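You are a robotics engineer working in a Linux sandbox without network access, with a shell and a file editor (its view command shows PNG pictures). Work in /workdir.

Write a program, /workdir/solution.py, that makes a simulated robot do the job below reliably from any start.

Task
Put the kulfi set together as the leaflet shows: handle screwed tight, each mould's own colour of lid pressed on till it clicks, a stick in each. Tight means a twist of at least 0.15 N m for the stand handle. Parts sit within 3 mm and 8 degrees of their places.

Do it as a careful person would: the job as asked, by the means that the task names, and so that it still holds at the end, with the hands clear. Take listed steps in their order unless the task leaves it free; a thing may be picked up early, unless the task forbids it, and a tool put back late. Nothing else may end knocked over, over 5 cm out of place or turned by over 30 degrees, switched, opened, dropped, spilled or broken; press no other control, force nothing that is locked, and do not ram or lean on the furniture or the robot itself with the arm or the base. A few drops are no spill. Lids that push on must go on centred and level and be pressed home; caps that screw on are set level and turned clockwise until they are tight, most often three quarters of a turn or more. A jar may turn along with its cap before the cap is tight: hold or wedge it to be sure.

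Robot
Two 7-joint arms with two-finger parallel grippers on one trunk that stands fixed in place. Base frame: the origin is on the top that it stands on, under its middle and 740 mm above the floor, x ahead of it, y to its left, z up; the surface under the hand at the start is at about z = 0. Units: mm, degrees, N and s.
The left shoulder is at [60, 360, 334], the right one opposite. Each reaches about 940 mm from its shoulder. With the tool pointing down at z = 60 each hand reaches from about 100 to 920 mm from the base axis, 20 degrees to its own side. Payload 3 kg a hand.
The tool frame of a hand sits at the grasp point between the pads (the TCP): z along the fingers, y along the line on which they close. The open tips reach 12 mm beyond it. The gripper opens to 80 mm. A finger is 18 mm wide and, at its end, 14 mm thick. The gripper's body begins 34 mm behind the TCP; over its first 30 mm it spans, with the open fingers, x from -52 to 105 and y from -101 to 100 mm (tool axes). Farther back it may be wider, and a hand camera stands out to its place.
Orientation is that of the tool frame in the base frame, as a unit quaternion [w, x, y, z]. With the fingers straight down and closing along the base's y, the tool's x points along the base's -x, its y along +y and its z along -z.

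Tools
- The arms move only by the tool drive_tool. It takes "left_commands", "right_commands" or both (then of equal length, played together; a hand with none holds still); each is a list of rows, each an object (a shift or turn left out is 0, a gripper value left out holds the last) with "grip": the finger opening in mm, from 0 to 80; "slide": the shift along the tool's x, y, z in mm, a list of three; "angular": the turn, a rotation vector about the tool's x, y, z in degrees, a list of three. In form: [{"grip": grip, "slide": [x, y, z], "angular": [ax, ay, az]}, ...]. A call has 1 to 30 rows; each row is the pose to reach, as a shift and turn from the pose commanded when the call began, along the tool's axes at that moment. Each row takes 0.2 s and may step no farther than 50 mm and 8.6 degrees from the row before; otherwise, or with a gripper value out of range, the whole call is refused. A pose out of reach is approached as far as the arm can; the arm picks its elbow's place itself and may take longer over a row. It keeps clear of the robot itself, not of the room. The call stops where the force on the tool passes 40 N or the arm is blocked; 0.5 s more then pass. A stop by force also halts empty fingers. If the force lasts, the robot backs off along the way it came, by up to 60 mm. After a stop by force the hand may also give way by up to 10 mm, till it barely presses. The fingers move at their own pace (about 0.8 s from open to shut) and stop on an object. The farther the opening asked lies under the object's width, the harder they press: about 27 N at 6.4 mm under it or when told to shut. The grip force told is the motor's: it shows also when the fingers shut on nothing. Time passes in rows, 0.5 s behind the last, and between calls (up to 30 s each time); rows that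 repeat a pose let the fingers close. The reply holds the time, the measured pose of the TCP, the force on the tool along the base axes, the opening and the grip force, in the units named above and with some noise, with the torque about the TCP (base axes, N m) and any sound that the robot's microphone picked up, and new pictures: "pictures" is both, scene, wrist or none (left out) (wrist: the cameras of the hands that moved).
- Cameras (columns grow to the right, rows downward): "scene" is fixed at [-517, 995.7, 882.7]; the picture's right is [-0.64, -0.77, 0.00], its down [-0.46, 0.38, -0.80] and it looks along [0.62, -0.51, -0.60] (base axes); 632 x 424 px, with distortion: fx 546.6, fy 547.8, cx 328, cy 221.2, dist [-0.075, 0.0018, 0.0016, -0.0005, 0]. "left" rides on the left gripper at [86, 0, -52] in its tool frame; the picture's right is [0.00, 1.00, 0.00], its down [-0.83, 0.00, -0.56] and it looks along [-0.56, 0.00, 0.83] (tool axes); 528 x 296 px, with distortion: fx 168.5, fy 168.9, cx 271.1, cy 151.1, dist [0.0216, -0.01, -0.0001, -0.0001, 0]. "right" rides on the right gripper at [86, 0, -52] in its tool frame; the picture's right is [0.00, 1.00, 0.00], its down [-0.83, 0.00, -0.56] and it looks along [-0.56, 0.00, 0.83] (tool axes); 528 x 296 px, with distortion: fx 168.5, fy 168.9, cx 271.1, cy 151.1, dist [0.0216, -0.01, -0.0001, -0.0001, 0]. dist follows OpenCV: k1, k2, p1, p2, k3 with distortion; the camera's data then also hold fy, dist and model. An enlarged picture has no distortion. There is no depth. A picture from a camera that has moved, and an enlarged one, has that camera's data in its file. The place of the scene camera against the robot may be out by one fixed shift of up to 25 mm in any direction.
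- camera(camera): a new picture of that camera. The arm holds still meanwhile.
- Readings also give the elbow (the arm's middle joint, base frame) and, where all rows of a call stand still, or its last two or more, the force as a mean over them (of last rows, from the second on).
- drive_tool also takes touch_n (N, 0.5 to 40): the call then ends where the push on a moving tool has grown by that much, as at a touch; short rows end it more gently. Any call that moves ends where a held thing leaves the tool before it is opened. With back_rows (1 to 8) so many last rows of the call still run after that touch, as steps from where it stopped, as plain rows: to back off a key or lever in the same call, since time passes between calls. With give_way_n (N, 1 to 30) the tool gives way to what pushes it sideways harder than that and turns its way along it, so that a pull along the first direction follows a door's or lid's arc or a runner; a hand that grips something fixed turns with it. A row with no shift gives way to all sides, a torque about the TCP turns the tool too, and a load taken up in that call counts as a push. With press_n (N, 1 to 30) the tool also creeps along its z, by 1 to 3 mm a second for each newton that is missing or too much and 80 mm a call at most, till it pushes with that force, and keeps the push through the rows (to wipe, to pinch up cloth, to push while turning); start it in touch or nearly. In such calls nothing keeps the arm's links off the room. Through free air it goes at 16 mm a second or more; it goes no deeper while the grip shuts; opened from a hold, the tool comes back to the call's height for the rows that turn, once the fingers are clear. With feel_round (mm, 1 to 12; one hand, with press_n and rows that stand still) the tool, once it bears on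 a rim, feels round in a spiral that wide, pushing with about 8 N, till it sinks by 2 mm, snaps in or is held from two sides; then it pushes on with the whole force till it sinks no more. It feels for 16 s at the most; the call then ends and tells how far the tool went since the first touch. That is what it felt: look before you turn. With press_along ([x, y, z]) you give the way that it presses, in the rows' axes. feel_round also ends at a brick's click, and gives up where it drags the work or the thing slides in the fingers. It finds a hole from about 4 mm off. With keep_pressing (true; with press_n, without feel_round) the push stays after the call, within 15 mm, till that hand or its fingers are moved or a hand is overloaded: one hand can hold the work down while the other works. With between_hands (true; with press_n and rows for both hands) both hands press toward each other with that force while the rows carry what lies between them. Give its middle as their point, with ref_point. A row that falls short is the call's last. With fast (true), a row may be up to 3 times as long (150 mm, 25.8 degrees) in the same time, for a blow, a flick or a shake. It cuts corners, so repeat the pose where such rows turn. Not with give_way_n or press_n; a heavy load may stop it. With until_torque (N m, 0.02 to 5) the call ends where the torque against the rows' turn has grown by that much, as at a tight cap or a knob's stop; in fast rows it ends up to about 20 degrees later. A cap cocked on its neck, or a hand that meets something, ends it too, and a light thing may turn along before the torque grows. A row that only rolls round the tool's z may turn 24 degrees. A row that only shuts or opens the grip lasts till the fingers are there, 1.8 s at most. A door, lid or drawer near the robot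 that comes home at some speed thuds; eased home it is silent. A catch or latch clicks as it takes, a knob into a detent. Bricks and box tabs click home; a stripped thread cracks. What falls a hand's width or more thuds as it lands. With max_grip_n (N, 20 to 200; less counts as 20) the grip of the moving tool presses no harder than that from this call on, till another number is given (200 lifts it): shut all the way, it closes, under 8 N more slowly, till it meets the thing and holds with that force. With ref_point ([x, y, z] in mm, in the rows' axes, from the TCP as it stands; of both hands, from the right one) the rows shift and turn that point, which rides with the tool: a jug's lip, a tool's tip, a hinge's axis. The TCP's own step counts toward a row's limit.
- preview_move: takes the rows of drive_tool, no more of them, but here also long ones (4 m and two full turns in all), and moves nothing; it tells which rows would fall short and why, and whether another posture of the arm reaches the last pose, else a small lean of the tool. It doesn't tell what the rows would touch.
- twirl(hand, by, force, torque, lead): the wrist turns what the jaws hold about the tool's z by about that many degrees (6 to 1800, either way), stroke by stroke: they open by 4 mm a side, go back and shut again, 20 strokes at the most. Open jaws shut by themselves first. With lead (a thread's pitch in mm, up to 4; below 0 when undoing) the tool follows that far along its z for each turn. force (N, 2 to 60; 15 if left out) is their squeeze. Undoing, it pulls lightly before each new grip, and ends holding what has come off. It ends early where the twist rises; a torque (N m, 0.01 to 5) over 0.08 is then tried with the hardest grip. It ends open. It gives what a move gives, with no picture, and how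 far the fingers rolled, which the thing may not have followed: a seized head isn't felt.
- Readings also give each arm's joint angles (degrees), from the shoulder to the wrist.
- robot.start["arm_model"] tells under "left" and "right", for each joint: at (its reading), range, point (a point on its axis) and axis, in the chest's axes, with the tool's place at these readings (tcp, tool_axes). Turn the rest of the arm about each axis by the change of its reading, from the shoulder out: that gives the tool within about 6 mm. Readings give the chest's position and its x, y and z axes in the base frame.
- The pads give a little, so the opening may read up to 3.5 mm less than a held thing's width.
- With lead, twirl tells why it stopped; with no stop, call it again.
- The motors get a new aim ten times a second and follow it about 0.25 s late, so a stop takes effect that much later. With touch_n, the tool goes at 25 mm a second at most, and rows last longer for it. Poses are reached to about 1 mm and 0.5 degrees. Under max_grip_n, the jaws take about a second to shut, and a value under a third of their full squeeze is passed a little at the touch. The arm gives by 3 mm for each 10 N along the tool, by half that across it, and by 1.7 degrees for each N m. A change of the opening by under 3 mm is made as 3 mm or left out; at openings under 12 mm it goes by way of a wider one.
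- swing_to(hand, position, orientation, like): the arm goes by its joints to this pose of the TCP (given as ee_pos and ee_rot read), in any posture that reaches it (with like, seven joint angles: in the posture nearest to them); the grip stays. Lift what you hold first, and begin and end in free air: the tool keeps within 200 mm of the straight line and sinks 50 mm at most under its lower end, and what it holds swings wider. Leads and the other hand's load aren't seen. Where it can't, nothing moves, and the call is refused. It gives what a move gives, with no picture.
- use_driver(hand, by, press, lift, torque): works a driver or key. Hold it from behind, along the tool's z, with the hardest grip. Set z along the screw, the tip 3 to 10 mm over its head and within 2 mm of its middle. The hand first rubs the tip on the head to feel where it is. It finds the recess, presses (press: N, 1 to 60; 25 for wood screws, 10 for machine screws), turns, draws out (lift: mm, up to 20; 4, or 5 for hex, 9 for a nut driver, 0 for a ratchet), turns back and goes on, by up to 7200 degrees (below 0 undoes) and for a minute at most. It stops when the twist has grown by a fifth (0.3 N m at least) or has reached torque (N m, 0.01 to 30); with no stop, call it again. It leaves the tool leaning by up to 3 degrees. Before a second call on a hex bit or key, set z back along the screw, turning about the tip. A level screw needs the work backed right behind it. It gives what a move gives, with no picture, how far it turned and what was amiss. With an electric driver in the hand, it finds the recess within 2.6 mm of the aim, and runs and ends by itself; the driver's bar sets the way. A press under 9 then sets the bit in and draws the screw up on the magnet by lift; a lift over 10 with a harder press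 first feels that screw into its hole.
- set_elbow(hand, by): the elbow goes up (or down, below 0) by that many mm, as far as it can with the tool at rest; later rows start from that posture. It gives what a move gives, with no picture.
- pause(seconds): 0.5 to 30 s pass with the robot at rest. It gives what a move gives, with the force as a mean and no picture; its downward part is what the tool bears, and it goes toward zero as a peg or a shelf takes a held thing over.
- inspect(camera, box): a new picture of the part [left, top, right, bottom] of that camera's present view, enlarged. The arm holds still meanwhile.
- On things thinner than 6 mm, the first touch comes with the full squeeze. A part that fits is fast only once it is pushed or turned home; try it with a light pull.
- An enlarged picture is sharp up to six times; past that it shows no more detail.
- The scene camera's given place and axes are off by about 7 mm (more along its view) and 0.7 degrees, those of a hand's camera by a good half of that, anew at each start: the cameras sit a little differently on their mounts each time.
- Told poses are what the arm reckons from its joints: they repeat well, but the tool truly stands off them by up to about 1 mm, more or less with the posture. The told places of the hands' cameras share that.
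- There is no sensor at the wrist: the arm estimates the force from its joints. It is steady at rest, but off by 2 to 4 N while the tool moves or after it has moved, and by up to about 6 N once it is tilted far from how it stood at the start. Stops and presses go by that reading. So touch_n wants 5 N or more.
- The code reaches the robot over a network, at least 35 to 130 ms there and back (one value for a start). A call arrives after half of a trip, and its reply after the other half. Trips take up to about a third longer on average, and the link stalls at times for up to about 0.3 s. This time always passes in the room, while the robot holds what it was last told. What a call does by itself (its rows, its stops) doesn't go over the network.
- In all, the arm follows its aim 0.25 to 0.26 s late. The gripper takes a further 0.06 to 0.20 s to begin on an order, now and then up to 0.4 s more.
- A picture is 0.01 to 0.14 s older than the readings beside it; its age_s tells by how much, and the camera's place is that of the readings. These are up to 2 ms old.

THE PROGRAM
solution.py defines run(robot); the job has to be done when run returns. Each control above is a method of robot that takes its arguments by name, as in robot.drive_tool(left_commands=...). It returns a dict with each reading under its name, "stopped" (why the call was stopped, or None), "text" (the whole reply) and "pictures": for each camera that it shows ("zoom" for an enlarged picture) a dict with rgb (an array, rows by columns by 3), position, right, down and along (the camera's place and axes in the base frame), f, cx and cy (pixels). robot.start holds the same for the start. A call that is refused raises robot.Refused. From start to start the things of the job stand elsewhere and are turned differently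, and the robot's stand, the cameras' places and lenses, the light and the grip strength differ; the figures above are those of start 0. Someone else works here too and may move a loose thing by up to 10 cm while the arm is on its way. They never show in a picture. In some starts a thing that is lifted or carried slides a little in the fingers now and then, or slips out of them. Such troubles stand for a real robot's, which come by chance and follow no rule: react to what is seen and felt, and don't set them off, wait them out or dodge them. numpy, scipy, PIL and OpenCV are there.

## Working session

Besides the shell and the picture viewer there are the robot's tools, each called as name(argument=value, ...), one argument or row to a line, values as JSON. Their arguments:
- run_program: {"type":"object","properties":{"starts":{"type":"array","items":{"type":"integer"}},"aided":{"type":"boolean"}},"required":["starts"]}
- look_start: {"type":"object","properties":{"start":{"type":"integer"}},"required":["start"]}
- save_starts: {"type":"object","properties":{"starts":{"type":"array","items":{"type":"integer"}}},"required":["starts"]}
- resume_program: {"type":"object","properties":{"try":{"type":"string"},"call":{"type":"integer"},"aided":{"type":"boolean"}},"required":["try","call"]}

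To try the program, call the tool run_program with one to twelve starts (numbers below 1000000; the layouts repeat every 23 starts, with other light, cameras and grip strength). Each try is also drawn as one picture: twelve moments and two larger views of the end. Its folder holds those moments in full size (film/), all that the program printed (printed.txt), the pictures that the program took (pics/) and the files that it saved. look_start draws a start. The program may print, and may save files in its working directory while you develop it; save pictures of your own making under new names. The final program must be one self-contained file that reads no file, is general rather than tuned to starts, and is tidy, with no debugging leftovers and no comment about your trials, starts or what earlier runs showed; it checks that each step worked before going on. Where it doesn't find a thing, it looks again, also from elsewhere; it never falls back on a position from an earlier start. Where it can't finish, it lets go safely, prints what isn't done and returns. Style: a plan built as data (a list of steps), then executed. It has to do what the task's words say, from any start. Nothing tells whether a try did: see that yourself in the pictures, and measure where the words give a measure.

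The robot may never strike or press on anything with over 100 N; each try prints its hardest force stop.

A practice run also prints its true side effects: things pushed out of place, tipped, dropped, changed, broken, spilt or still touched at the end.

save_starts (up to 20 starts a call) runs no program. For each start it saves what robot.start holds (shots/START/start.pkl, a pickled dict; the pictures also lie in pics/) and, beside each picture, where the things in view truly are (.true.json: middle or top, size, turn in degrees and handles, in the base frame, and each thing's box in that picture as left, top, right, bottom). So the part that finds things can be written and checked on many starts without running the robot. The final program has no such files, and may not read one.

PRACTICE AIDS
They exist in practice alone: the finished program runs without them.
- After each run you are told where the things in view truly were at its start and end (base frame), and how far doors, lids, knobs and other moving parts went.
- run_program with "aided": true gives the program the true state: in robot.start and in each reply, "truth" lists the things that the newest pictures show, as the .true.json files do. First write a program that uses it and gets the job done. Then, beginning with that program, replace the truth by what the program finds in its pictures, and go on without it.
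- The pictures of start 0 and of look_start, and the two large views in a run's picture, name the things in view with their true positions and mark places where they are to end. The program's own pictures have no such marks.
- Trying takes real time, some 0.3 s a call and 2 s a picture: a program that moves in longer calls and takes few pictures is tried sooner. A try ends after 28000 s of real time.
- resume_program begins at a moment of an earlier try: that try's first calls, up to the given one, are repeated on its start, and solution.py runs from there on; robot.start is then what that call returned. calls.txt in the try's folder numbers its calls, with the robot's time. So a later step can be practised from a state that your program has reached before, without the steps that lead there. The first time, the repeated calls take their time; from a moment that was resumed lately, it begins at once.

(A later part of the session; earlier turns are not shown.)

```bash
cd /workdir && cat dev/build; echo ----; cat dev/dbg.py; echo ----; cat dev/mock.py; echo ----; cat dev/mockall dev/lg dev/ed.py dev/sf.py dev/sc_pole.py; ls
```

```text
#!/bin/bash
# build final | build [steps] [scenario file]
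cd /workdir; cat src/a_geometry.py src/b_vision.py src/c_arm.py src/d_job.py > src/all.py
if [ "$1" = final ]; then cp src/all.py solution.py; else (cat src/all.py; echo "STOP_AFTER = ${1:-99}"; [ -n "$2" ] && cat $2; cat dev/dbg.py) > solution.py; fi
python3 -m py_compile solution.py && wc -l src/all.py
----


# ======== development diagnostics
import re, pickle, time, traceback
np.set_printoptions(precision=1, suppress=True, linewidth=220)
_log = open('log.txt', 'w'); _state = dict(t=0, n=0, truth=None, cpu=time.process_time(), own=0.0, worst=0); _fits = []; _stocks = []; _exams = []
_print = print
def log(*a): _log.write(f"{_state['t']:.0f} " + ' '.join(str(x) for x in a) + '\n'); _log.flush()
def print(*a): log('PRINT', *a); _print(*[str(x)[:160] for x in a])
_NAME = {'base':'kulfi stand base','holder':'mould holder','mould':'kulfi mould','lid':'mould lid','handle':'stand handle','stick':'bamboo stick'}
class _Robot:
    def __init__(s, r): s._r = r; s.start = r.start; s.Refused = r.Refused; s.last = time.process_time()
    def __getattr__(s, name):
        f = getattr(s._r, name)
        def call(**kw):
            think = time.process_time() - s.last; _state['own'] += think
            if think > 6: log(f'  think {think:.0f}s before', name)
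            try: r = f(**kw)
            except s.Refused as e: log('REFUSED', name, e); raise
            finally: s.last = time.process_time()
            _state['n'] += 1; _state['t'] = r.get('time_s', _state['t'])
            if name in ('camera', 'inspect'): _state['truth'] = r.get('truth')
            heard = [l for l in r['text'].split('\n') if l.startswith('heard')]
            if r.get('stopped') or heard: log(f"  #{_state['n']} stop", re.sub(r'stopped in | .left hand.|the force on the tool changed by as much as was asked.*', '', str(r.get('stopped')))[:120], heard, 'z', r['left_ee_pos'][2], 'F', r['left_force'], 'gap', r['left_finger_gap'])
            elif name == 'drive_tool' and norm(r['left_force']) > 9: log(f"  #{_state['n']} force", r['left_force'], 'twist', r['left_wrist_torque'][2], 'grip', r['left_grasp_force'], 'z', r['left_ee_pos'][2])
            if name == 'preview_move' and 'fall short' in r['text']: log('  preview', r['text'][:200].replace('\n', ' '))
            return r
        return call
def _truth(kind, T):
    L = _state['truth']
    if not L or kind not in _NAME: return ''
    c = moved(T, SHAPES[kind].bounds.mean(0)); L = [t for t in L if t['name'] == _NAME[kind]]
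    if not L: return ''
    t = min(L, key=lambda t: norm(t['centre'] - c))
    if norm(t['centre'] - c) > 25: return ''
    return f"| err {c - t['centre']} tilt {t['tilt']}/{lean(T):.0f}" + (f" yaw {wrapped(bearing(T[:3,0]) - t['yaw'], 0, 60):.1f}" if kind in ('base', 'holder') else '')
def _pack(v): return dict(picture=v.picture, gap=v.gap, table=v.table, camera=v.camera, hand=v.hand)
def _say(t): return f"{t} {t.middle.round().astype(int)} lean {lean(t.T):.0f}" if t else 'None'
_fit = fit
def fit(views, thing, others, frame, search, spread):
    T0 = thing.T; q, T = _fit(views, thing, others, frame, search, spread)
    d = inv(frame) @ T @ inv(T0) @ frame; k = len(_fits)
    _fits.append(dict(n=_state['n'], views=[_pack(v) for v in views], thing=(thing.kind, T0, thing.colour), after=T, others=[(t.kind, t.T) for t in others], frame=frame, search=search, spread=spread, q=q))
    log(f"  fit{k} #{_state['n']} {thing} q={q:.2f} d={d[:3,3]} {Rotation.from_matrix(d[:3,:3]).as_rotvec(degrees=True)} {_truth(thing.kind, T)}")
    return q, T
_identify = identify
def identify(guess, views, others):
    _exams.append(dict(n=_state['n'], guess=(guess.kind, guess.T, guess.colour), views=[_pack(v) for v in views], others=[(t.kind, t.T, t.colour) for t in others], truth=_state['truth']))
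    r = _identify(guess, views, others); log(f'  identify{len(_exams) - 1}', _say(guess), len(views), 'views ->', _say(r)); return r
def _wrap(cls, name, text):
    f = getattr(cls, name)
    def g(self, *a, **k):
        r = f(self, *a, **k); log(' ', name, text(self, r, *a)); return r
    setattr(cls, name, g)
_wrap(Job, 'go', lambda s, r, *a: f"{polar(r.T).round().astype(int)} cost {r.cost:.1f} rise {r.rise:.1f} q={np.round(s.arm.joints).astype(int)} e{s.arm.elbow:.0f}")
_wrap(Job, 'set_down', lambda s, r, *a: _say(s.loose[-1]))
_wrap(Arm, 'descend', lambda s, r, *a: f'{r:.1f}')
_wrap(Job, 'take_hold', lambda s, r, *a: f'{_say(r.thing)} gap {s.arm.gap} moves {r.grip.moves}')
_wrap(Job, 'turn_handle', lambda s, r, *a: f'firm {r} turned {s.turned:.0f}')
_wrap(Job, 'work_spot', lambda s, r, *a: f'{r[0]} {[str(t) for t in r[1]]} leaflet {s.leaflet.distance(r[0]):.0f}')
_solve = solve_mount
def solve_mount(sightings):
    T, e = _solve(sightings); log('  mount', T[:3, 3], Rotation.from_matrix(T[:3,:3]).as_rotvec(degrees=True).round(2).tolist(), f'misfit {e:.2f}'); return T, e
def _stock(s, r, *a):
    _stocks.append(dict(n=_state['n'], views=[(v.picture, v.gap) for v in s.overview.views], mount=s.arm.mount, in_hand=s.arm.in_hand, things=[(t.kind, t.T, t.colour) for t in s.things()], truth=_state['truth']))
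    return f'{len(_stocks) - 1} missing {dict(s.missing())} ' + ' '.join(f"{t.kind[0]}{(t.colour or '-')[0]}({t.middle[0]:.0f},{t.middle[1]:.0f}{',L' if lean(t.T) > 30 else ''})" for t in s.things()[len(FIXTURES):] if t.kind != 'stick' and (t not in s.stand.values() or t.kind == 'base'))
_wrap(Job, 'take_stock', _stock); _wrap(Job, 'check_stock', _stock)
def _step(step):
    def action(job, *a):
        log(f"STEP #{_state['n']}", step.name, f"cpu {_state['own']:.0f}"); return step.action(job, *a)
    return Step(step.name, action, step.arguments)
if 'SCENARIO' in globals(): PLAN = SCENARIO(PLAN)
PLAN = [_step(s) for s in PLAN][:STOP_AFTER]
_run = run
def run(robot):
    try: _run(_Robot(robot))
    except Exception: log(traceback.format_exc()); raise
    finally: pickle.dump(dict(fits=_fits, stocks=_stocks, exams=_exams), open('debug.pkl', 'wb'))
----
"""mock.py start [seed] : run the job's logic on a perfect robot (seed: scatter strays)"""
import sys, pickle, time, glob; sys.path.insert(0,'/workdir/src'); sys.path.insert(0,'/workdir/dev')
import numpy as np, all as M
from all import *
np.set_printoptions(precision=0, suppress=True, linewidth=220)
N=int(sys.argv[1]); seed=int(sys.argv[2]) if len(sys.argv)>2 else 0; verbose=len(sys.argv)>3
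start=pickle.load(open(f'/workdir/shots/{N}/start.pkl','rb'))
new=glob.glob(f'/workdir/runs/02[023]_start{N}/debug.pkl')
if new: St=pickle.load(open(new[0],'rb'))['stocks'][1]; V=St['views']; MOUNT=St['mount']
else: V=pickle.load(open(glob.glob(f'/workdir/runs/01[56]_start{N}/views.pkl')[0],'rb')); MOUNT=np.eye(4)
class Refused(Exception): pass
S=dict(t=0,job=None,width=30,step='',minclear={},cpu=0,last=time.process_time(),worst=0,rows=0)
class Robot:
    Refused=Refused
    def __init__(s):
        s.start=start; s.T={}; s.gap={}
        for side in('left','right'):
            w,x,y,z=start[side+'_ee_rot']; s.T[side]=pose(start[side+'_ee_pos'],Rotation.from_quat((x,y,z,w)).as_rotvec(degrees=True)); s.gap[side]=80
        s.in_hand=Arm(s,'left').in_hand
    def reply(s,stopped=None,text=''):
        d=time.process_time()-S['last']; S['cpu']+=d; S['t']+=d
        if d>S['worst']: S['worst']=d; S['worst_at']=S['step']
        r=dict(stopped=stopped,text=text)
        for side in s.T:
            x,y,z,w=Rotation.from_matrix(s.T[side][:3,:3]).as_quat()
            r.update({side+'_ee_pos':s.T[side][:3,3].tolist(),side+'_ee_rot':[w,x,y,z],side+'_finger_gap':s.gap[side],side+'_joint angles':[0]*7,side+'_wrist_torque':[0,0,0],side+'_elbow':[0,0,640]})
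        C=s.T['left']@s.in_hand; p=dict(start['pictures']['left'],right=C[:3,0],down=C[:3,1],along=C[:3,2],position=C[:3,3]); r['pictures']=dict(left=p,zoom=p)
        S['last']=time.process_time(); return r
    def check(s,T):
        job=S['job']; pts=moved(T,hand_skin(round(s.gap['left']))[::2]); load=job.arm.load
        for th in job.things():
            if norm(th.middle-T[:3,3])>500: continue
            for name,p in (('hand',pts),('load',moved(T@job.arm.hold,load.shape.skin[:200]) if load else None)):
                if p is None or th is load: continue
                d=th.distance(p).min()
                if d<0.5:
                    key=(S['step'],name,str(th)); S['minclear'][key]=min(S['minclear'].get(key,9),d)
    def drive_tool(s,left_commands=None,right_commands=None,**o):
        t0=time.process_time()
        side='left' if left_commands else 'right'; rows=left_commands or right_commands; A=s.T[side]; last=np.eye(4); assert 1<=len(rows)<=30
        stopped=None
        for row in rows:
            if 'grip' in row:
                assert 0<=row['grip']<=80
                s.gap[side]=row['grip'] or S['width']; S['t']+=1; continue
            D=pose(row['slide'],row['angular']); d=inv(last)@D; last=D
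            assert norm(d[:3,3])<=50 and np.degrees(Rotation.from_matrix(d[:3,:3]).magnitude())<=8.6,(d,S['step'])
            s.T[side]=A@D; S['t']+=0.2; S['rows']+=1
            if side=='left':
                s.check(s.T[side])
                if leeway(s.T[side])<-3: S['minclear'][(S['step'],'reach','')]=leeway(s.T[side])
            if 'until_torque' in o and S['job'].turned+np.degrees(Rotation.from_matrix(D[:3,:3]).magnitude())>1480: stopped='torque'; break
        S['t']+=0.6; S['last']+=time.process_time()-t0
        return s.reply(stopped)
    def preview_move(s,left_commands):
        assert len(left_commands)<=30
        return s.reply()
    def swing_to(s,hand,position,orientation,like):
        w,x,y,z=orientation; s.T[hand]=pose(position,Rotation.from_quat((x,y,z,w)).as_rotvec(degrees=True)); S['t']+=1; return s.reply()
    def camera(s,camera): return s.reply()
    def inspect(s,camera,box): return s.reply()
def push_down(self,goal,heights,force):
    heights=np.array(heights); keep=heights[heights>0.01]
    if heights.min()<=0: keep=np.r_[keep,0]
    self.drive(raised(goal,keep),touch_n=force); self.clicks+=force>=20
    return keep[-1]
Arm.push_down=push_down
look_round=Job.look_round
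def lr(self,stations):
    look_round(self,stations); return [View(v[0],MOUNT,self.arm.in_hand,80) for v in V] if stations is STATIONS else []
Job.look_round=lr
Job.measure=lambda *a,**k:True
M.solve_mount=lambda s:(MOUNT,0)
Job.check_stock=lambda s:None; Job.search=lambda s,d:None
go=Job.go
def g(self,ways,hover=0):
    if verbose and isinstance(ways,list): L=ways
    else: L=[]
    try: w=go(self,ways,hover)
    except Trouble:
        print('   at',polar(self.arm.aim),'load',self.arm.load,len(L),'ways')
        for x in L[:6]: print('    ',x.thing and x.thing.middle,polar(x.T),f'{x.cost:.0f} lee {leeway(x.T):.0f} {leeway(raised(x.T,hover)):.0f}')
        raise
    S['width']=w.grip.width if w.grip else 30 if not self.arm.load else self.arm.width
    if verbose: print('    go',polar(w.T),f'cost {w.cost:.1f} rise {w.rise:.1f}',w.grip and w.grip.moves,f"t={S['t']:.0f}")
    return w
Job.go=g
sd=Job.set_down
def set_down(self,avoid=()):
    sd(self,avoid); th=self.loose[-1]; print('   set down',th,th.middle,round(lean(th.T)),end='' if not seed and not verbose else '\n')
Job.set_down=set_down
def scatter(job):
    rng=np.random.default_rng(seed)
    for kind,n in(('lid',3),('mould',2),('stick',3),('handle',1)):
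        for th in [t for t in job.loose if t.kind==kind][:n]:
            job.loose.remove(th)
            for _ in range(500):
                k=1 if kind in('stick','handle') else rng.integers(1,3)
                th.T=pose((rng.uniform(150,560),rng.uniform(-100,700),0),(0,0,rng.uniform(0,360)))@th.shape.stances[k]
                if distance_to(job.things(),th.skin).min()>6: break
            job.loose.append(th); print('  stray',th,th.middle,k,round(th.heading),f'r={norm((th.middle-SHOULDER)[:2]):.0f} clear {distance_to(job.things(but=[th]),th.skin).min():.0f}')
robot=Robot(); job=S['job']=Job(robot)
for step in PLAN:
    S['step']=step.name
    if seed and 'start the handle' in step.name: scatter(job)
    if verbose: print(step.name)
    try: step.action(job,*step.arguments)
    except Trouble as e:
        print('TROUBLE',step.name,e)
        try: job.free_the_hand()
        except Trouble as e: print('  and',e); job.arm.load=None
    except KeyError: pass
    if 'calibrate' in step.name and job.missing(): print('missing',job.missing())
bad={k:round(float(v),1) for k,v in S['minclear'].items() if not (k[1]=='load' and (v>-3.5 or 'press' in k[0] and 'mould' in k[2] and v>-10.2 or 'put a' in k[0] and k[2]=='block' or 'put a' in k[0] and k[2].split()[0]==PATTERN[int(k[0][-1])-1] or 'seat the' in k[0] and k[2]=='base' or 'start the' in k[0] and k[2] in ('base','holder'))) and not (k[1]=='hand' and k[2] in('handle',) and 'handle' in k[0]) and not (k[1]=='hand' and k[2] in('base','holder') and 'slide' in k[0])}
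print(N,f"t={S['t']:.0f} cpu={S['cpu']:.0f} worst {S['worst']:.1f} at {S['worst_at']} rows {S['rows']} stand {job.stand['base'].place}",bad)
----
#!/bin/bash
# mockall seed starts...
cd /workdir; s=$1; shift; printf '%s\n' "$@" | OMP_NUM_THREADS=1 xargs -P 2 -I{} sh -c "python3 dev/mock.py {} $s > /tmp/mock_{}.txt 2>&1"; for n in "$@"; do tail -${TAIL:-12} /tmp/mock_$n.txt | cut -c1-500; done
#!/bin/bash
# lg run from to [width] : log lines between two sim times
awk -v a=$2 -v b=$3 '$1>=a && $1<=b' /workdir/runs/$1/log.txt | sed -E 's/ q=\[[^]]*\]//; s/ +/ /g; s/\[ /[/g; s/ rise 0.0//; s/-0\. /0 /g; s/\. / /g; s/; the commanded pose is now the measured one//; s/\[\] //' | cut -c1-${4:-170}
A,B,C,D=['/workdir/src/'+f for f in('a_geometry.py','b_vision.py','c_arm.py','d_job.py')]
G='/workdir/dev/dbg.py'
def sub(path, a, b, n=1):
    s=open(path).read(); assert s.count(a)>=1, (path,a)
    assert n==0 or s.count(a)==n, (s.count(a),a)
    open(path,'w').write(s.replace(a,b))
"""sf.py out cols size run:k[,k..] ...  -> overlay of fits (before: red, after: green)"""
import sys, pickle, glob, time, numpy as np, cv2
sys.path.insert(0, '/workdir/src')
from all import *
np.set_printoptions(precision=1, suppress=True, linewidth=220)
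def load(run):
    return pickle.load(open(glob.glob(f'/workdir/runs/{run}/debug.pkl')[0], 'rb'))
def mkview(f):
    v = View(f['picture'], np.eye(4), np.eye(4), f['gap'], f.get('table')); v.camera, v.hand = f['camera'], f['hand']; return v
def overlay(v, things, others=(), sc=1.0, cols=((0, 0, 255), (0, 160, 0), (255, 0, 0), (255, 0, 255), (0, 0, 0))):
    im = cv2.resize(np.ascontiguousarray(v.picture['rgb'][..., ::-1]), None, fx=sc, fy=sc, interpolation=cv2.INTER_CUBIC)
    for col, th in zip(cols, things):
        p, n = v.outline(th, others)
        for u in v.project(p): cv2.circle(im, tuple(((u + .5) * sc * 16 - 8).round().astype(int)), 16 if col[1] else 10, col, -1, cv2.LINE_AA, 4)
    return im
def montage(ims, cols):
    h = max(i.shape[0] for i in ims); w = max(i.shape[1] for i in ims); M = np.zeros((-(-len(ims) // cols) * h, min(cols, len(ims)) * w, 3), np.uint8)
    for k, i in enumerate(ims): M[k // cols * h:k // cols * h + i.shape[0], k % cols * w:k % cols * w + i.shape[1]] = i
    return M
if __name__ == '__main__':
    ims = []; cols = int(sys.argv[2]); size = int(sys.argv[3])
    for a in sys.argv[4:]:
        run, ks = a.split(':'); D = load(run)
        for k in ks.split(','):
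            f = D['fits'][int(k.rstrip('n'))]; kind, T, colour = f['thing']
            for w in f['views']:
                im = overlay(mkview(w), [] if k.endswith('n') else [Thing(kind, T, colour), Thing(kind, f['after'], colour)], [Thing(k, T) for k, T in f['others']], size / 528)
                cv2.putText(im, f"{run}:{k} q={f['q']:.2f}", (3, 14), 0, 0.45, (0, 0, 0), 1); ims.append(im)
    cv2.imwrite(sys.argv[1], montage(ims, cols))
def SCENARIO(plan):
    def probe(job):
        import pickle
        arm = job.arm; out = []
        target = Thing('mould', pose((30, 0, 40)))
        for T in (hand_pose((250, 60, 130), 200, 0, 45), hand_pose((190, 60, 200), 205, 0, 30), hand_pose((40, 110, 260), 270, 0, 35), hand_pose((170, 10, 260), 180, 0, 10), hand_pose((230, -100, 150), 165, 0, 40)):
            if leeway(T) < 0: log('leeway', leeway(T)); continue
            try: job.go([Way(0, T)])
            except Trouble as e: log('no', e); continue
            out.append(_pack(arm.look_at([Thing('pole plate', pose()), target], 30)))
        z = job.robot.inspect(camera='scene', box=[400, 120, 560, 300])['pictures']['zoom']
        job.go([Way(0, hand_pose((220, 30, 250), 250, 0, 15))])
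        res = []
        lid = min((t for t in job.loose if t.kind == 'lid'), key=lambda t: norm(t.place))
        log('lid', lid.place)
        arm.grip(56)
        for tilt in (0, 18, 36, 54):
            for yaw in range(120, 361, 15):
                T = hand_pose(lid.place + (25 if tilt == 0 else 17) * UP, yaw, 0, tilt)
                if leeway(T) < -10: continue
                path = sweep(arm.aim, raised(T, 230)) + [raised(T, h) for h in (180, 130, 90, 60, 30, 0)]
                text = job.robot.preview_move(left_commands=arm.rows(path)[-30:])['text']
                res.append((tilt, yaw, len(path), text))
        pickle.dump((out, z, res, arm.mount, [(t.kind, t.T, t.colour) for t in job.things()]), open('probe.pkl', 'wb'))
    return plan[:3] + [Step('probe', probe)]
__pycache__
dev
old
pics
runs
shots
solution.py
src
start0
v
```

```bash
cd /workdir && ls runs | tail -8 && dev/lg 024_start0 905 1000 200 | head -60
```

```text
023_start21
023_start22
023_start4
023_start6
024_start0
024_start11
024_start14
024_start9
914 go [13 324 115 95 0 45] cost 8.0 rise 17.1 e653
914 fit89 #557 stick q=0.51 d=[-0.1 0.3 2.6] [-0.1 -0.3 0 ] | err [-0.2 1.3 2.4] tilt 0/0
914 fit90 #558 green lid q=0.92 d=[-0.2 0.5 0 ] [0 0 0.] 
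924 descend 17.3
926 fit91 #565 stick q=0.60 d=[-0.4 -0.5 0 ] [0.3 -0.7 0 ] | err [0.1 1.4 1.1] tilt 0/1
926 STEP #565 put a stick in lid 6 cpu 46
933 go [-67 139 108 -14 0 54] cost 193.3 e658
934 fit92 #569 stick q=0.56 d=[-1.9 -2.4 0 ] [0 0 0.] | err [-0.9 -0.3 -0.5] tilt 0/0
941 descend -2.1
944 take_hold stick [113 230 67] lean 0 gap 5.0 moves 0
950 go [3 323 115 -111 0 54] cost 7.5 rise 19.5 e653
950 fit93 #577 stick q=0.48 d=[-0.9 -0.4 6.8] [0.1 0 0 ] | err [-0.1 0.5 6.7] tilt 0/0
950 fit94 #578 yellow lid q=0.00 d=[0 0 0.] [0 0 0.] 
950 PRINT put a stick in lid 6: the stand is not where it was
953 fit95 #581 stick q=0.46 d=[-0.5 -1 -0.3] [0.3 0.1 0 ] | err [0.2 0.5 6.6] tilt 0/0
958 go [-16 402 96 -30 0 54] cost 4.8 e584
962 #585 stop row 13: z 103.1 F [1.8, 0.5, -3.4] gap 5.4
962 descend 6.6
964 set_down stick [447 252 63] lean 0
970 go [-62 340 320 -70 0 20] cost 0.0 e642
976 go [-62 340 320 0 0 35] cost 0.0 e659
978 go [-40 400 320 0 0 15] cost 0.0 e660
981 go [5 340 320 0 0 38] cost 0.0 e660
984 go [30 400 320 0 0 15] cost 0.0 e659
987 go [70 340 320 0 0 35] cost 0.0 e656
987 check_stock 2 missing {} l-(715,240) bw(93,150) bw(428,413)
992 go [8 367 161 0 0 0] cost 5.4 rise 5.7 e660
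992 fit96 #611 holder q=0.75 d=[0 0.7 -0.1] [0 0 0.2] | err [-1.2 0.9 1.2] tilt 0/0 yaw -0.6
992 STEP #611 put a stick in lid 6 cpu 50
996 go [-16 402 104 -13 0 0] cost 184.1 e658
999 fit97 #615 stick q=0.69 d=[0 -1.8 0 ] [0 0 -0.] | err [1 -0.8 -0.5] tilt 0/0
```

```bash
cd /workdir && grep -n "PRINT\|STEP" runs/024_start14/log.txt | cut -c1-140 | tail -22
```

```text
131:391 STEP #241 stand a yellow mould in seat 3 cpu 26
142:422 STEP #261 stand a pink mould in seat 4 cpu 28
153:453 STEP #281 stand a green mould in seat 5 cpu 29
173:509 STEP #318 stand a yellow mould in seat 6 cpu 31
184:540 STEP #338 press a pink lid on mould 1 cpu 32
195:572 STEP #359 press a green lid on mould 2 cpu 34
206:600 STEP #379 press a yellow lid on mould 3 cpu 34
217:630 STEP #400 press a pink lid on mould 4 cpu 36
229:664 STEP #421 press a green lid on mould 5 cpu 36
240:694 STEP #441 press a yellow lid on mould 6 cpu 37
251:722 STEP #461 put a stick in lid 1 cpu 38
274:764 PRINT put a stick in lid 1: the stick does not stay put in the fingers
289:806 STEP #528 put a stick in lid 1 cpu 45
293:822 PRINT put a stick in lid 1: the fingers missed the stick
310:870 STEP #572 put a stick in lid 1 cpu 54
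320:908 STEP #594 put a stick in lid 2 cpu 56
330:944 STEP #614 put a stick in lid 3 cpu 58
340:979 STEP #634 put a stick in lid 4 cpu 59
350:1014 STEP #653 put a stick in lid 5 cpu 60
360:1047 STEP #672 put a stick in lid 6 cpu 62
371:1082 STEP #692 take the hand clear cpu 63
373:1086 PRINT The kulfi set is put together.
```

```bash
cd /workdir && dev/lg 024_start14 722 910 200 | grep -v " go .*cost 0.0"; python3 dev/sf.py /tmp/a.png 3 500 024_start0:93,94,90; grep -n "stop" runs/024_start0/log.txt | awk '{print}' | grep -v "snap" | cut -c1-220 | grep -i "40\|passed\|force" | head
```

```text
722 STEP #461 put a stick in lid 1 cpu 38
727 go [-84 413 108 3 0 0] cost 184.2 e655
727 fit70 #465 stick q=0.85 d=[2 -4.3 0 ] [0 0 -0.] | err [0.4 -1.4 -0.5] tilt 0/0
734 descend -1.8
736 take_hold stick [108 -54 66] lean 0 gap 5.5 moves 0
743 go [-40 431 114 -26 0 0] cost 1.8 rise 17.6 e659
743 fit71 #473 stick q=0.20 d=[-0.7 -0.1 0.7] [0.1 0.5 0 ] | err [0 -0.7 0.9] tilt 0/0
743 fit72 #474 stick q=0.32 d=[5.6 0 -1.1] [0.4 -5.9 0 ] | err [4.7 -10.5 -0.7] tilt 0/6
743 fit73 #475 pink lid q=0.68 d=[-0.7 0.3 -0.1] [0 0 -0.] 
747 go [-40 426 116 -44 0 6] cost 2.4 rise 16.3 e659
747 fit74 #478 stick q=0.28 d=[-0.1 -0.4 2.7] [-0.1 0.2 0 ] | err [2.3 -11 1.4] tilt 6/0
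747 fit75 #479 pink lid q=0.67 d=[0.3 -0.1 -0.1] [0 0 -0.] 
752 #482 stop row 11: z 195.9 F [-1.4, -0.9, -0.6] gap 5.5
752 descend 83.0
758 go [-40 426 113 -32 0 6] cost 2.5 rise 18.9 e659
758 fit76 #487 stick q=0.25 d=[-0.2 -0.2 -19.2] [0.2 0 0 ] | err [4.5 -11.1 -18.9] tilt 9/0
758 fit77 #488 pink lid q=0.63 d=[1.2 0 -0.2] [0 0 -0.] 
761 go [-40 428 132 -26 -1 6] cost 0.9 rise 0.3 e659
761 fit78 #491 stick q=0.32 d=[-0.6 -0.3 -21.2] [0.1 0.3 0 ] 
761 fit79 #492 pink lid q=0.70 d=[0 -0.3 -0.1] [0 0 0.] 
764 go [-40 429 152 -8 -1 6] cost 0.8 e659
764 fit80 #495 stick q=0.26 d=[-0.3 -0.8 -13.3] [-0.3 0 0 ] 
764 fit81 #496 pink lid q=0.69 d=[0 0.2 0 ] [0 0 0.] 
764 PRINT put a stick in lid 1: the stick does not stay put in the fingers
767 fit82 #499 stick q=0.33 d=[0.1 -0.3 -0.7] [-0.3 -0.2 0 ] 
770 go [-59 398 155 -12 0 6] cost 0.7 e657
776 descend -10.0
777 #504 stop None ['heard: thud'] z 144.9 F [1.0, -0.8, 1.1] gap 17.5
779 set_down stick [267 18 62] lean 0
799 check_stock 2 missing {} l-(709,144) bw(102,-135) bw(378,135)
806 go [-35 383 162 0 0 0] cost 5.1 e659
806 fit83 #528 holder q=0.71 d=[0.4 0.1 0 ] [0 0 0.1] | err [0 0.4 1 ] tilt 0/0 yaw 0.2
806 STEP #528 put a stick in lid 1 cpu 45
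810 go [-59 400 104 -11 0 0] cost 182.6 e657
813 fit84 #532 stick q=0.35 d=[-0.4 -1.8 0 ] [0 0 0.] 
820 descend -1.5
822 PRINT put a stick in lid 1: the fingers missed the stick
843 check_stock 3 missing {('stick', 'wood'): 1} l-(709,144) bw(102,-135) bw(378,135)
853 go [-61 439 142 31 0 0] cost 0.5 e646
855 go [-60 437 142 0 0 0] cost 0.1 e647
858 go [-59 443 142 -51 0 0] cost 0.5 e645
862 go [-59 461 142 -127 0 0] cost 1.5 e639
862 fit85 #569 stick q=0.55 d=[0.3 -2.5 -1.8] [1.3 1.7 0 ] | err [-0.2 -0.2 1.5] tilt 90/90
862 fit86 #569 stick q=0.56 d=[-1 1.6 0.3] [-0.6 -0.3 0 ] | err [-0.1 -0.3 1.4] tilt 90/90
862 identify0 stick [284 -33 7] lean 87 4 views -> stick [286 -34 3] lean 90
870 go [-35 384 162 0 0 0] cost 5.1 e658
870 fit87 #572 holder q=0.69 d=[0 -0.2 -0.2] [0 0 0.] | err [0 0.3 0.9] tilt 0/0 yaw 0.3
870 STEP #572 put a stick in lid 1 cpu 54
876 go [-61 495 3 -8 0 36] cost 15.6 rise 12.7 e534
879 fit88 #577 stick q=0.64 d=[-0.1 -0.5 0.4] [0 0 0.] | err [-0.2 -0.8 0.4] tilt 90/90
883 descend -0.9
886 take_hold stick [286 -35 3] lean 90 gap 4.9 moves 0
896 go [-39 442 115 -135 0 -54] cost 7.7 rise 18.1 e613
896 fit89 #586 stick q=0.55 d=[0.2 0.6 -0.6] [-0.1 0 0 ] | err [-0.1 -0.4 1 ] tilt 0/180
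896 fit90 #587 pink lid q=0.72 d=[-0.2 -0.7 -0.2] [0 -0.1 0 ] 
906 descend 18.8
908 fit91 #594 stick q=0.60 d=[-0.5 0.1 0.4] [1.7 -0.3 0 ] | err [-0.2 0 0.5] tilt 2/2
908 STEP #594 put a stick in lid 2 cpu 56
184:558   #340 stop row 22:  [] z 90.4 F [0.5, -1.0, -1.2] gap 37.4
218:647   #401 stop row 14:  [] z 108.6 F [0.7, 0.5, 0.7] gap 13.3
```

View /tmp/a.png

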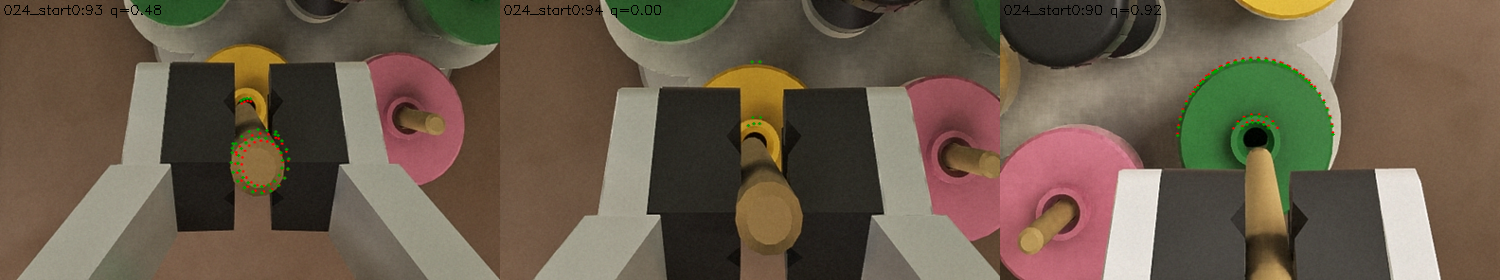

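```bash
cd /workdir && python3 dev/sf.py /tmp/a.png 3 528 024_start14:71,72,74,76,71n,92; grep -n "fit.*stick" runs/024_start14/log.txt | tail -16 | cut -c1-130; grep -n "fit.*stick" runs/024_start9/log.txt runs/024_start0/log.txt | cut -d' ' -f4-8 | awk '{printf "%s ", $4}'
```

```text
319:908   fit91 #594 stick q=0.60 d=[-0.5  0.1  0.4] [ 1.7 -0.3  0. ] | err [-0.2  0.   0.5] tilt 2/2
322:914   fit92 #598 stick q=0.79 d=[ 1.6 -4.3 -0. ] [ 0. -0.  0.] | err [-0.8 -1.3 -0.5] tilt 0/0
326:931   fit93 #606 stick q=0.58 d=[-0.6 -0.4  0.9] [0.1 0.5 0. ] | err [ 0.1 -0.7  0.3] tilt 0/0
329:944   fit95 #614 stick q=0.77 d=[-0.3 -0.1 -0. ] [1.3 1.4 0. ] | err [-2.1  1.3  0.7] tilt 0/2
332:949   fit96 #618 stick q=0.77 d=[ 1.6 -4.4 -0. ] [ 0. -0.  0.] | err [-0.5 -1.4 -0.5] tilt 0/0
336:967   fit97 #626 stick q=0.76 d=[-0.6  0.2  0.9] [-0.   0.5 -0. ] | err [ 0.4 -0.1  0.4] tilt 0/1
339:979   fit99 #634 stick q=0.80 d=[-0.3 -0.8 -0.1] [-0.6  1.   0. ] | err [-1.9 -1.   0.8] tilt 1/1
342:986   fit100 #638 stick q=0.79 d=[ 1.4 -4.4 -0. ] [ 0. -0. -0.] | err [-0.5 -1.4 -0.5] tilt 0/0
346:1002   fit101 #646 stick q=0.46 d=[-1.  -0.6  2.9] [-0.2  0.6  0. ] | err [-0.6 -0.7  3.1] tilt 0/1
349:1014   fit103 #653 stick q=0.68 d=[ 0.8  0.9 -0.2] [ 1.1 -0.5  0. ] | err [-0.3  1.   0.8] tilt 0/1
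352:1019   fit104 #657 stick q=0.81 d=[ 1.7 -4.4  0. ] [ 0. -0.  0.] | err [ 0.  -1.3 -0.5] tilt 0/0
356:1035   fit105 #665 stick q=0.75 d=[-1.3 -0.2  2.6] [-0.1  0.7  0. ] | err [-0.2 -0.2  2.5] tilt 0/1
359:1047   fit107 #672 stick q=0.70 d=[-0.7  0.  -0.1] [0.7 0.6 0. ] | err [-1.   1.1  0.8] tilt 0/1
363:1052   fit108 #677 stick q=0.55 d=[ 1.5 -4.7 -0. ] [ 0. -0.  0.] | err [ 0.  -1.6 -0.5] tilt 0/0
367:1070   fit109 #685 stick q=0.73 d=[-0.2  0.1 -1.8] [-0.1  0.  -0. ] | err [ 1.1  0.5 -2. ] tilt 0/0
370:1082   fit111 #692 stick q=0.82 d=[0.3 0.7 0.2] [-0.1  1.7  0. ] | err [-2.2  0.2  1.1] tilt 0/2
q=0.80 q=0.52 q=0.71 q=0.76 q=0.63 q=0.74 q=0.83 q=0.57 q=0.81 q=0.76 q=0.78 q=0.66 q=0.66 q=0.57 q=0.75 q=0.64 q=0.69 q=0.76 q=0.79 q=0.40 q=0.71 q=0.61 q=0.61 q=0.71 q=0.80 q=0.75 q=0.61 q=0.74 q=0.67 q=0.51 q=0.64 q=0.51 q=0.60 q=0.56 q=0.48 q=0.46 q=0.69 q=0.62 q=0.76 
```

View /tmp/a.png

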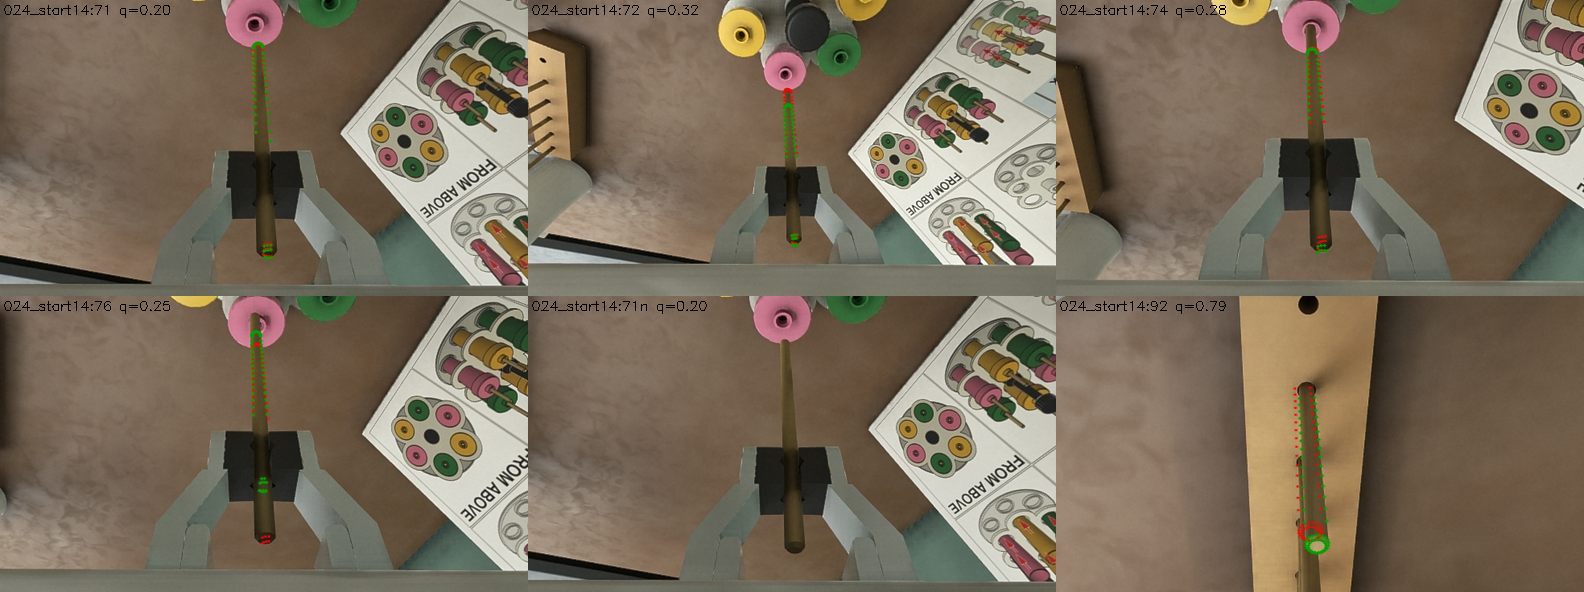

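```bash
cd /workdir && grep -H -i "left the\|leaves\|slipped\|no longer\|thud" runs/*/log.txt 2>/dev/null | sed -E 's/runs\///; s/\/log.txt//; s/ +/ /g; s/; the commanded pose is now the measured one//' | cut -c1-190 | head -50; ls runs | awk -F_ '{print $1}' | uniq -c | tr '\n' ' '
```

```text
018_start1:66 #48 stop row 6: the held thing left the tool [] z 119.4 F [-2.6, -0.5, 0.3] gap 0.0
018_start1:66 PRINT seat the holder on the base: the arm stopped: stopped in row 6 (left hand): the held thing left the tool
018_start19:460 #261 stop row 10: the held thing left the tool ['heard: thud'] z 197.0 F [-0.8, -0.5, -0.4] gap 25.6
018_start19:460 PRINT stand a green mould in seat 5: the arm stopped: stopped in row 10 (left hand): the held thing left the tool
020_start1:660 #387 stop row 26: the held thing left the tool ['heard: thud'] z 206.8 F [-2.0, 0.5, 1.9] gap 0.0
020_start1:660 TROUBLE press a yellow lid on mould 3 the arm stopped: stopped in row 26 (left hand): the held thing left the tool
020_start1:787 #466 stop row 17: the held thing left the tool ['heard: thud'] z 207.1 F [-1.1, -0.7, 1.6] gap 0.0
020_start1:787 TROUBLE press a pink lid on mould 4 the arm stopped: stopped in row 17 (left hand): the held thing left the tool
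020_start1:1068 #630 stop row 19: the held thing left the tool ['heard: thud'] z 241.0 F [-0.4, -1.1, 1.5] gap 0.0
020_start1:1068 TROUBLE put a stick in lid 2 the arm stopped: stopped in row 19 (left hand): the held thing left the tool
020_start1:1247 #750 stop row 10: the held thing left the tool ['heard: thud'] z 319.0 F [-1.7, 0.3, 1.1] gap 0.3
020_start1:1330 #811 stop None ['heard: thud'] z 126.4 F [-1.0, -0.5, 0.3] gap 79.9
020_start1:1486 #913 stop None ['heard: thud, thud'] z 126.2 F [-1.3, -0.4, 1.1] gap 79.9
020_start19:651 #366 stop row 15: the held thing left the tool ['heard: thud'] z 166.1 F [-0.7, -0.2, -0.1] gap 0.0
020_start19:651 TROUBLE press a yellow lid on mould 3 the arm stopped: stopped in row 15 (left hand): the held thing left the tool
024_start11:555 #358 stop row 15: the held thing left the tool [] z 152.8 F [0.0, 0.3, 0.3] gap 0.0
024_start11:555 PRINT stand a pink mould in seat 4: the arm stopped: stopped in row 15 (left hand): the held thing left the tool
024_start14:777 #504 stop None ['heard: thud'] z 144.9 F [1.0, -0.8, 1.1] gap 17.5
024_start9:610 #369 stop row 4: the held thing left the tool [] z 104.3 F [-0.3, 1.9, 0.6] gap 23.9
024_start9:610 PRINT stand a yellow mould in seat 6: the arm stopped: stopped in row 4 (left hand): the held thing left the tool
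024_start9:705 #433 stop row 22: the held thing left the tool [] z 138.4 F [-0.4, 4.0, 1.3] gap 6.5
024_start9:705 PRINT stand a yellow mould in seat 6: the arm stopped: stopped in row 22 (left hand): the held thing left the tool
024_start9:954 #602 stop row 10: the held thing left the tool [] z 44.6 F [0.7, 3.7, -0.7] gap 0.0
024_start9:954 PRINT press a green lid on mould 5: the arm stopped: stopped in row 10 (left hand): the held thing left the tool
      1 002       1 004       1 005       1 006       1 007       1 008       1 009       1 010       1 011       1 012       1 013       1 014       2 015      11 016       4 017       4 018       4 019       4 020       2 021       2 022      12 023       4 024 
```

```bash
cd /workdir && grep -n "STEP\|PRINT" runs/024_start11/log.txt | cut -c1-120 | tail -32 | head -24; grep "mould q=" runs/024_start11/log.txt | sed -E 's/ +/ /g; s/\[ /[/g' | cut -c1-140 | head -30
```

```text
1:0 STEP #0 lift the right arm out of the way cpu 0
2:5 STEP #2 find the parts cpu 0
10:26 STEP #21 calibrate the camera cpu 1
23:51 STEP #36 slide the base clear of the arm cpu 10
26:62 STEP #39 seat the holder on the base cpu 15
39:96 STEP #64 slide the stand into easy reach cpu 17
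49:120 STEP #82 start the handle on its stud cpu 18
62:154 STEP #103 screw the handle tight cpu 19
100:316 STEP #184 stand a pink mould in seat 1 cpu 23
111:348 STEP #204 stand a green mould in seat 2 cpu 24
149:431 PRINT stand a green mould in seat 2: the green mould does not go into its place
164:474 STEP #306 stand a green mould in seat 2 cpu 33
175:504 STEP #325 stand a yellow mould in seat 3 cpu 34
186:535 STEP #346 stand a pink mould in seat 4 cpu 36
192:555 PRINT stand a pink mould in seat 4: the arm stopped: stopped in row 15 (left hand): the held thing left the tool
210:611 STEP #397 stand a pink mould in seat 4 cpu 44
211:611 PRINT stand a pink mould in seat 4: no pink mould can be taken
221:643 STEP #421 stand a pink mould in seat 4 cpu 47
222:643 PRINT stand a pink mould in seat 4: no pink mould can be taken
232:678 STEP #446 stand a pink mould in seat 4 cpu 50
233:678 PRINT stand a pink mould in seat 4: no pink mould can be taken
243:712 STEP #471 stand a pink mould in seat 4 cpu 53
244:712 PRINT stand a pink mould in seat 4: no pink mould can be taken
254:748 STEP #496 stand a pink mould in seat 4 cpu 57
324 fit24 #189 pink mould q=0.74 d=[8.4 7.9 0.4] [-0. -0. -0.] | err [0.4 -0.1 -0.1] tilt 0/0
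338 fit25 #197 pink mould q=0.75 d=[-0.5 0.4 -0. ] [-0.7 -0.3 -0. ] | err [-0. 0.3 0.4] tilt 1/1
348 fit27 #204 pink mould q=0.82 d=[-0.4 0.9 0.5] [0.1 0. -0. ] | err [-0.2 1.2 -0.2] tilt 0/0
356 fit28 #210 green mould q=0.72 d=[-2.5 3.8 0.3] [-0. -0. -0.] | err [0.5 -0.2 -0.2] tilt 0/0
371 fit29 #218 green mould q=0.33 d=[-2.3 0.8 -7.9] [0.1 2.4 -0. ] | err [-6.4 -3.1 2.5] tilt 7/3
374 fit31 #222 green mould q=0.33 d=[-0.3 -0. -0.8] [0. 0.1 0. ] | err [-5.6 -2.6 1.8] tilt 8/1
383 fit33 #231 green mould q=0.39 d=[0.3 0.6 -1.3] [0.3 -0.7 -0. ] | err [-4. -2.3 0.9] tilt 8/1
393 fit35 #240 green mould q=0.42 d=[0.7 0.2 -1.9] [0.1 -2.2 -0. ] | err [-0.7 -2.6 -0.6] tilt 7/3
403 fit37 #249 green mould q=0.39 d=[0.2 -0.2 -2.1] [0.1 -2.8 -0. ] | err [1.8 -4.3 -3.1] tilt 6/3
413 fit39 #258 green mould q=0.44 d=[-0.1 -0.4 -1.6] [0. -2.6 -0. ] | err [4.4 -5.2 -4.6] tilt 6/3
423 fit41 #267 green mould q=0.41 d=[-0.3 -0.2 -0.5] [0. 1.3 -0. ] | err [4.3 -5.7 -5.9] tilt 8/3
433 fit43 #275 green mould q=0.43 d=[-0.7 0. 0.3] [0.3 0.9 -0. ] | err [4.8 -4.8 -5.2] tilt 7/2
480 fit45 #310 green mould q=0.27 d=[-3.2 8.9 -0. ] [0. -0. -0.] | err [0.8 -2.1 -0.5] tilt 0/0
493 fit46 #318 green mould q=0.66 d=[-2.5 0.5 0.5] [0.6 -0.3 0. ] | err [-0.4 0.1 0.2] tilt 1/1
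504 fit48 #325 green mould q=0.84 d=[-0.6 1.4 0.3] [-0.1 -0.1 0. ] | err [-0.7 0.5 -0.1] tilt 0/0
511 fit49 #331 yellow mould q=0.76 d=[1.1 6.7 0.3] [-0. -0. -0.] | err [0.1 0.7 -0.2] tilt 0/0
524 fit50 #339 yellow mould q=0.51 d=[1.3 -0.1 1.1] [0. -0. 0.] | err [0.4 -0. 0.8] tilt 1/0
535 fit52 #346 yellow mould q=0.84 d=[-0.9 0.4 0.5] [-0.1 -0. 0. ] | err [-0.8 -0.2 0.1] tilt 0/0
541 fit53 #351 pink mould q=0.77 d=[1. 4. 0.4] [0. -0. 0.] | err [0. 1. -0.1] tilt 0/0
603 fit54 #394 pink mould q=0.11 d=[-1.3 -1.9 -0.2] [2.3 -4.3 -0. ] | err [-1.9 -8. 1. ] tilt 85/93
603 fit55 #394 pink mould q=0.57 d=[3.4 -4.2 0.1] [2.1 2.2 -0. ] | err [-0.2 -0.1 1.1] tilt 85/85
603 fit56 #394 pink mould q=0.17 d=[-1.6 -0.7 -1.2] [-3.6 -2.4 -0. ] | err [-0.7 -0.3 5.1] tilt 85/95
```

```bash
cd /workdir && python3 dev/sf.py /tmp/a.png 3 528 024_start11:29,31,37,43,45,46
```

```text
(no output)
```

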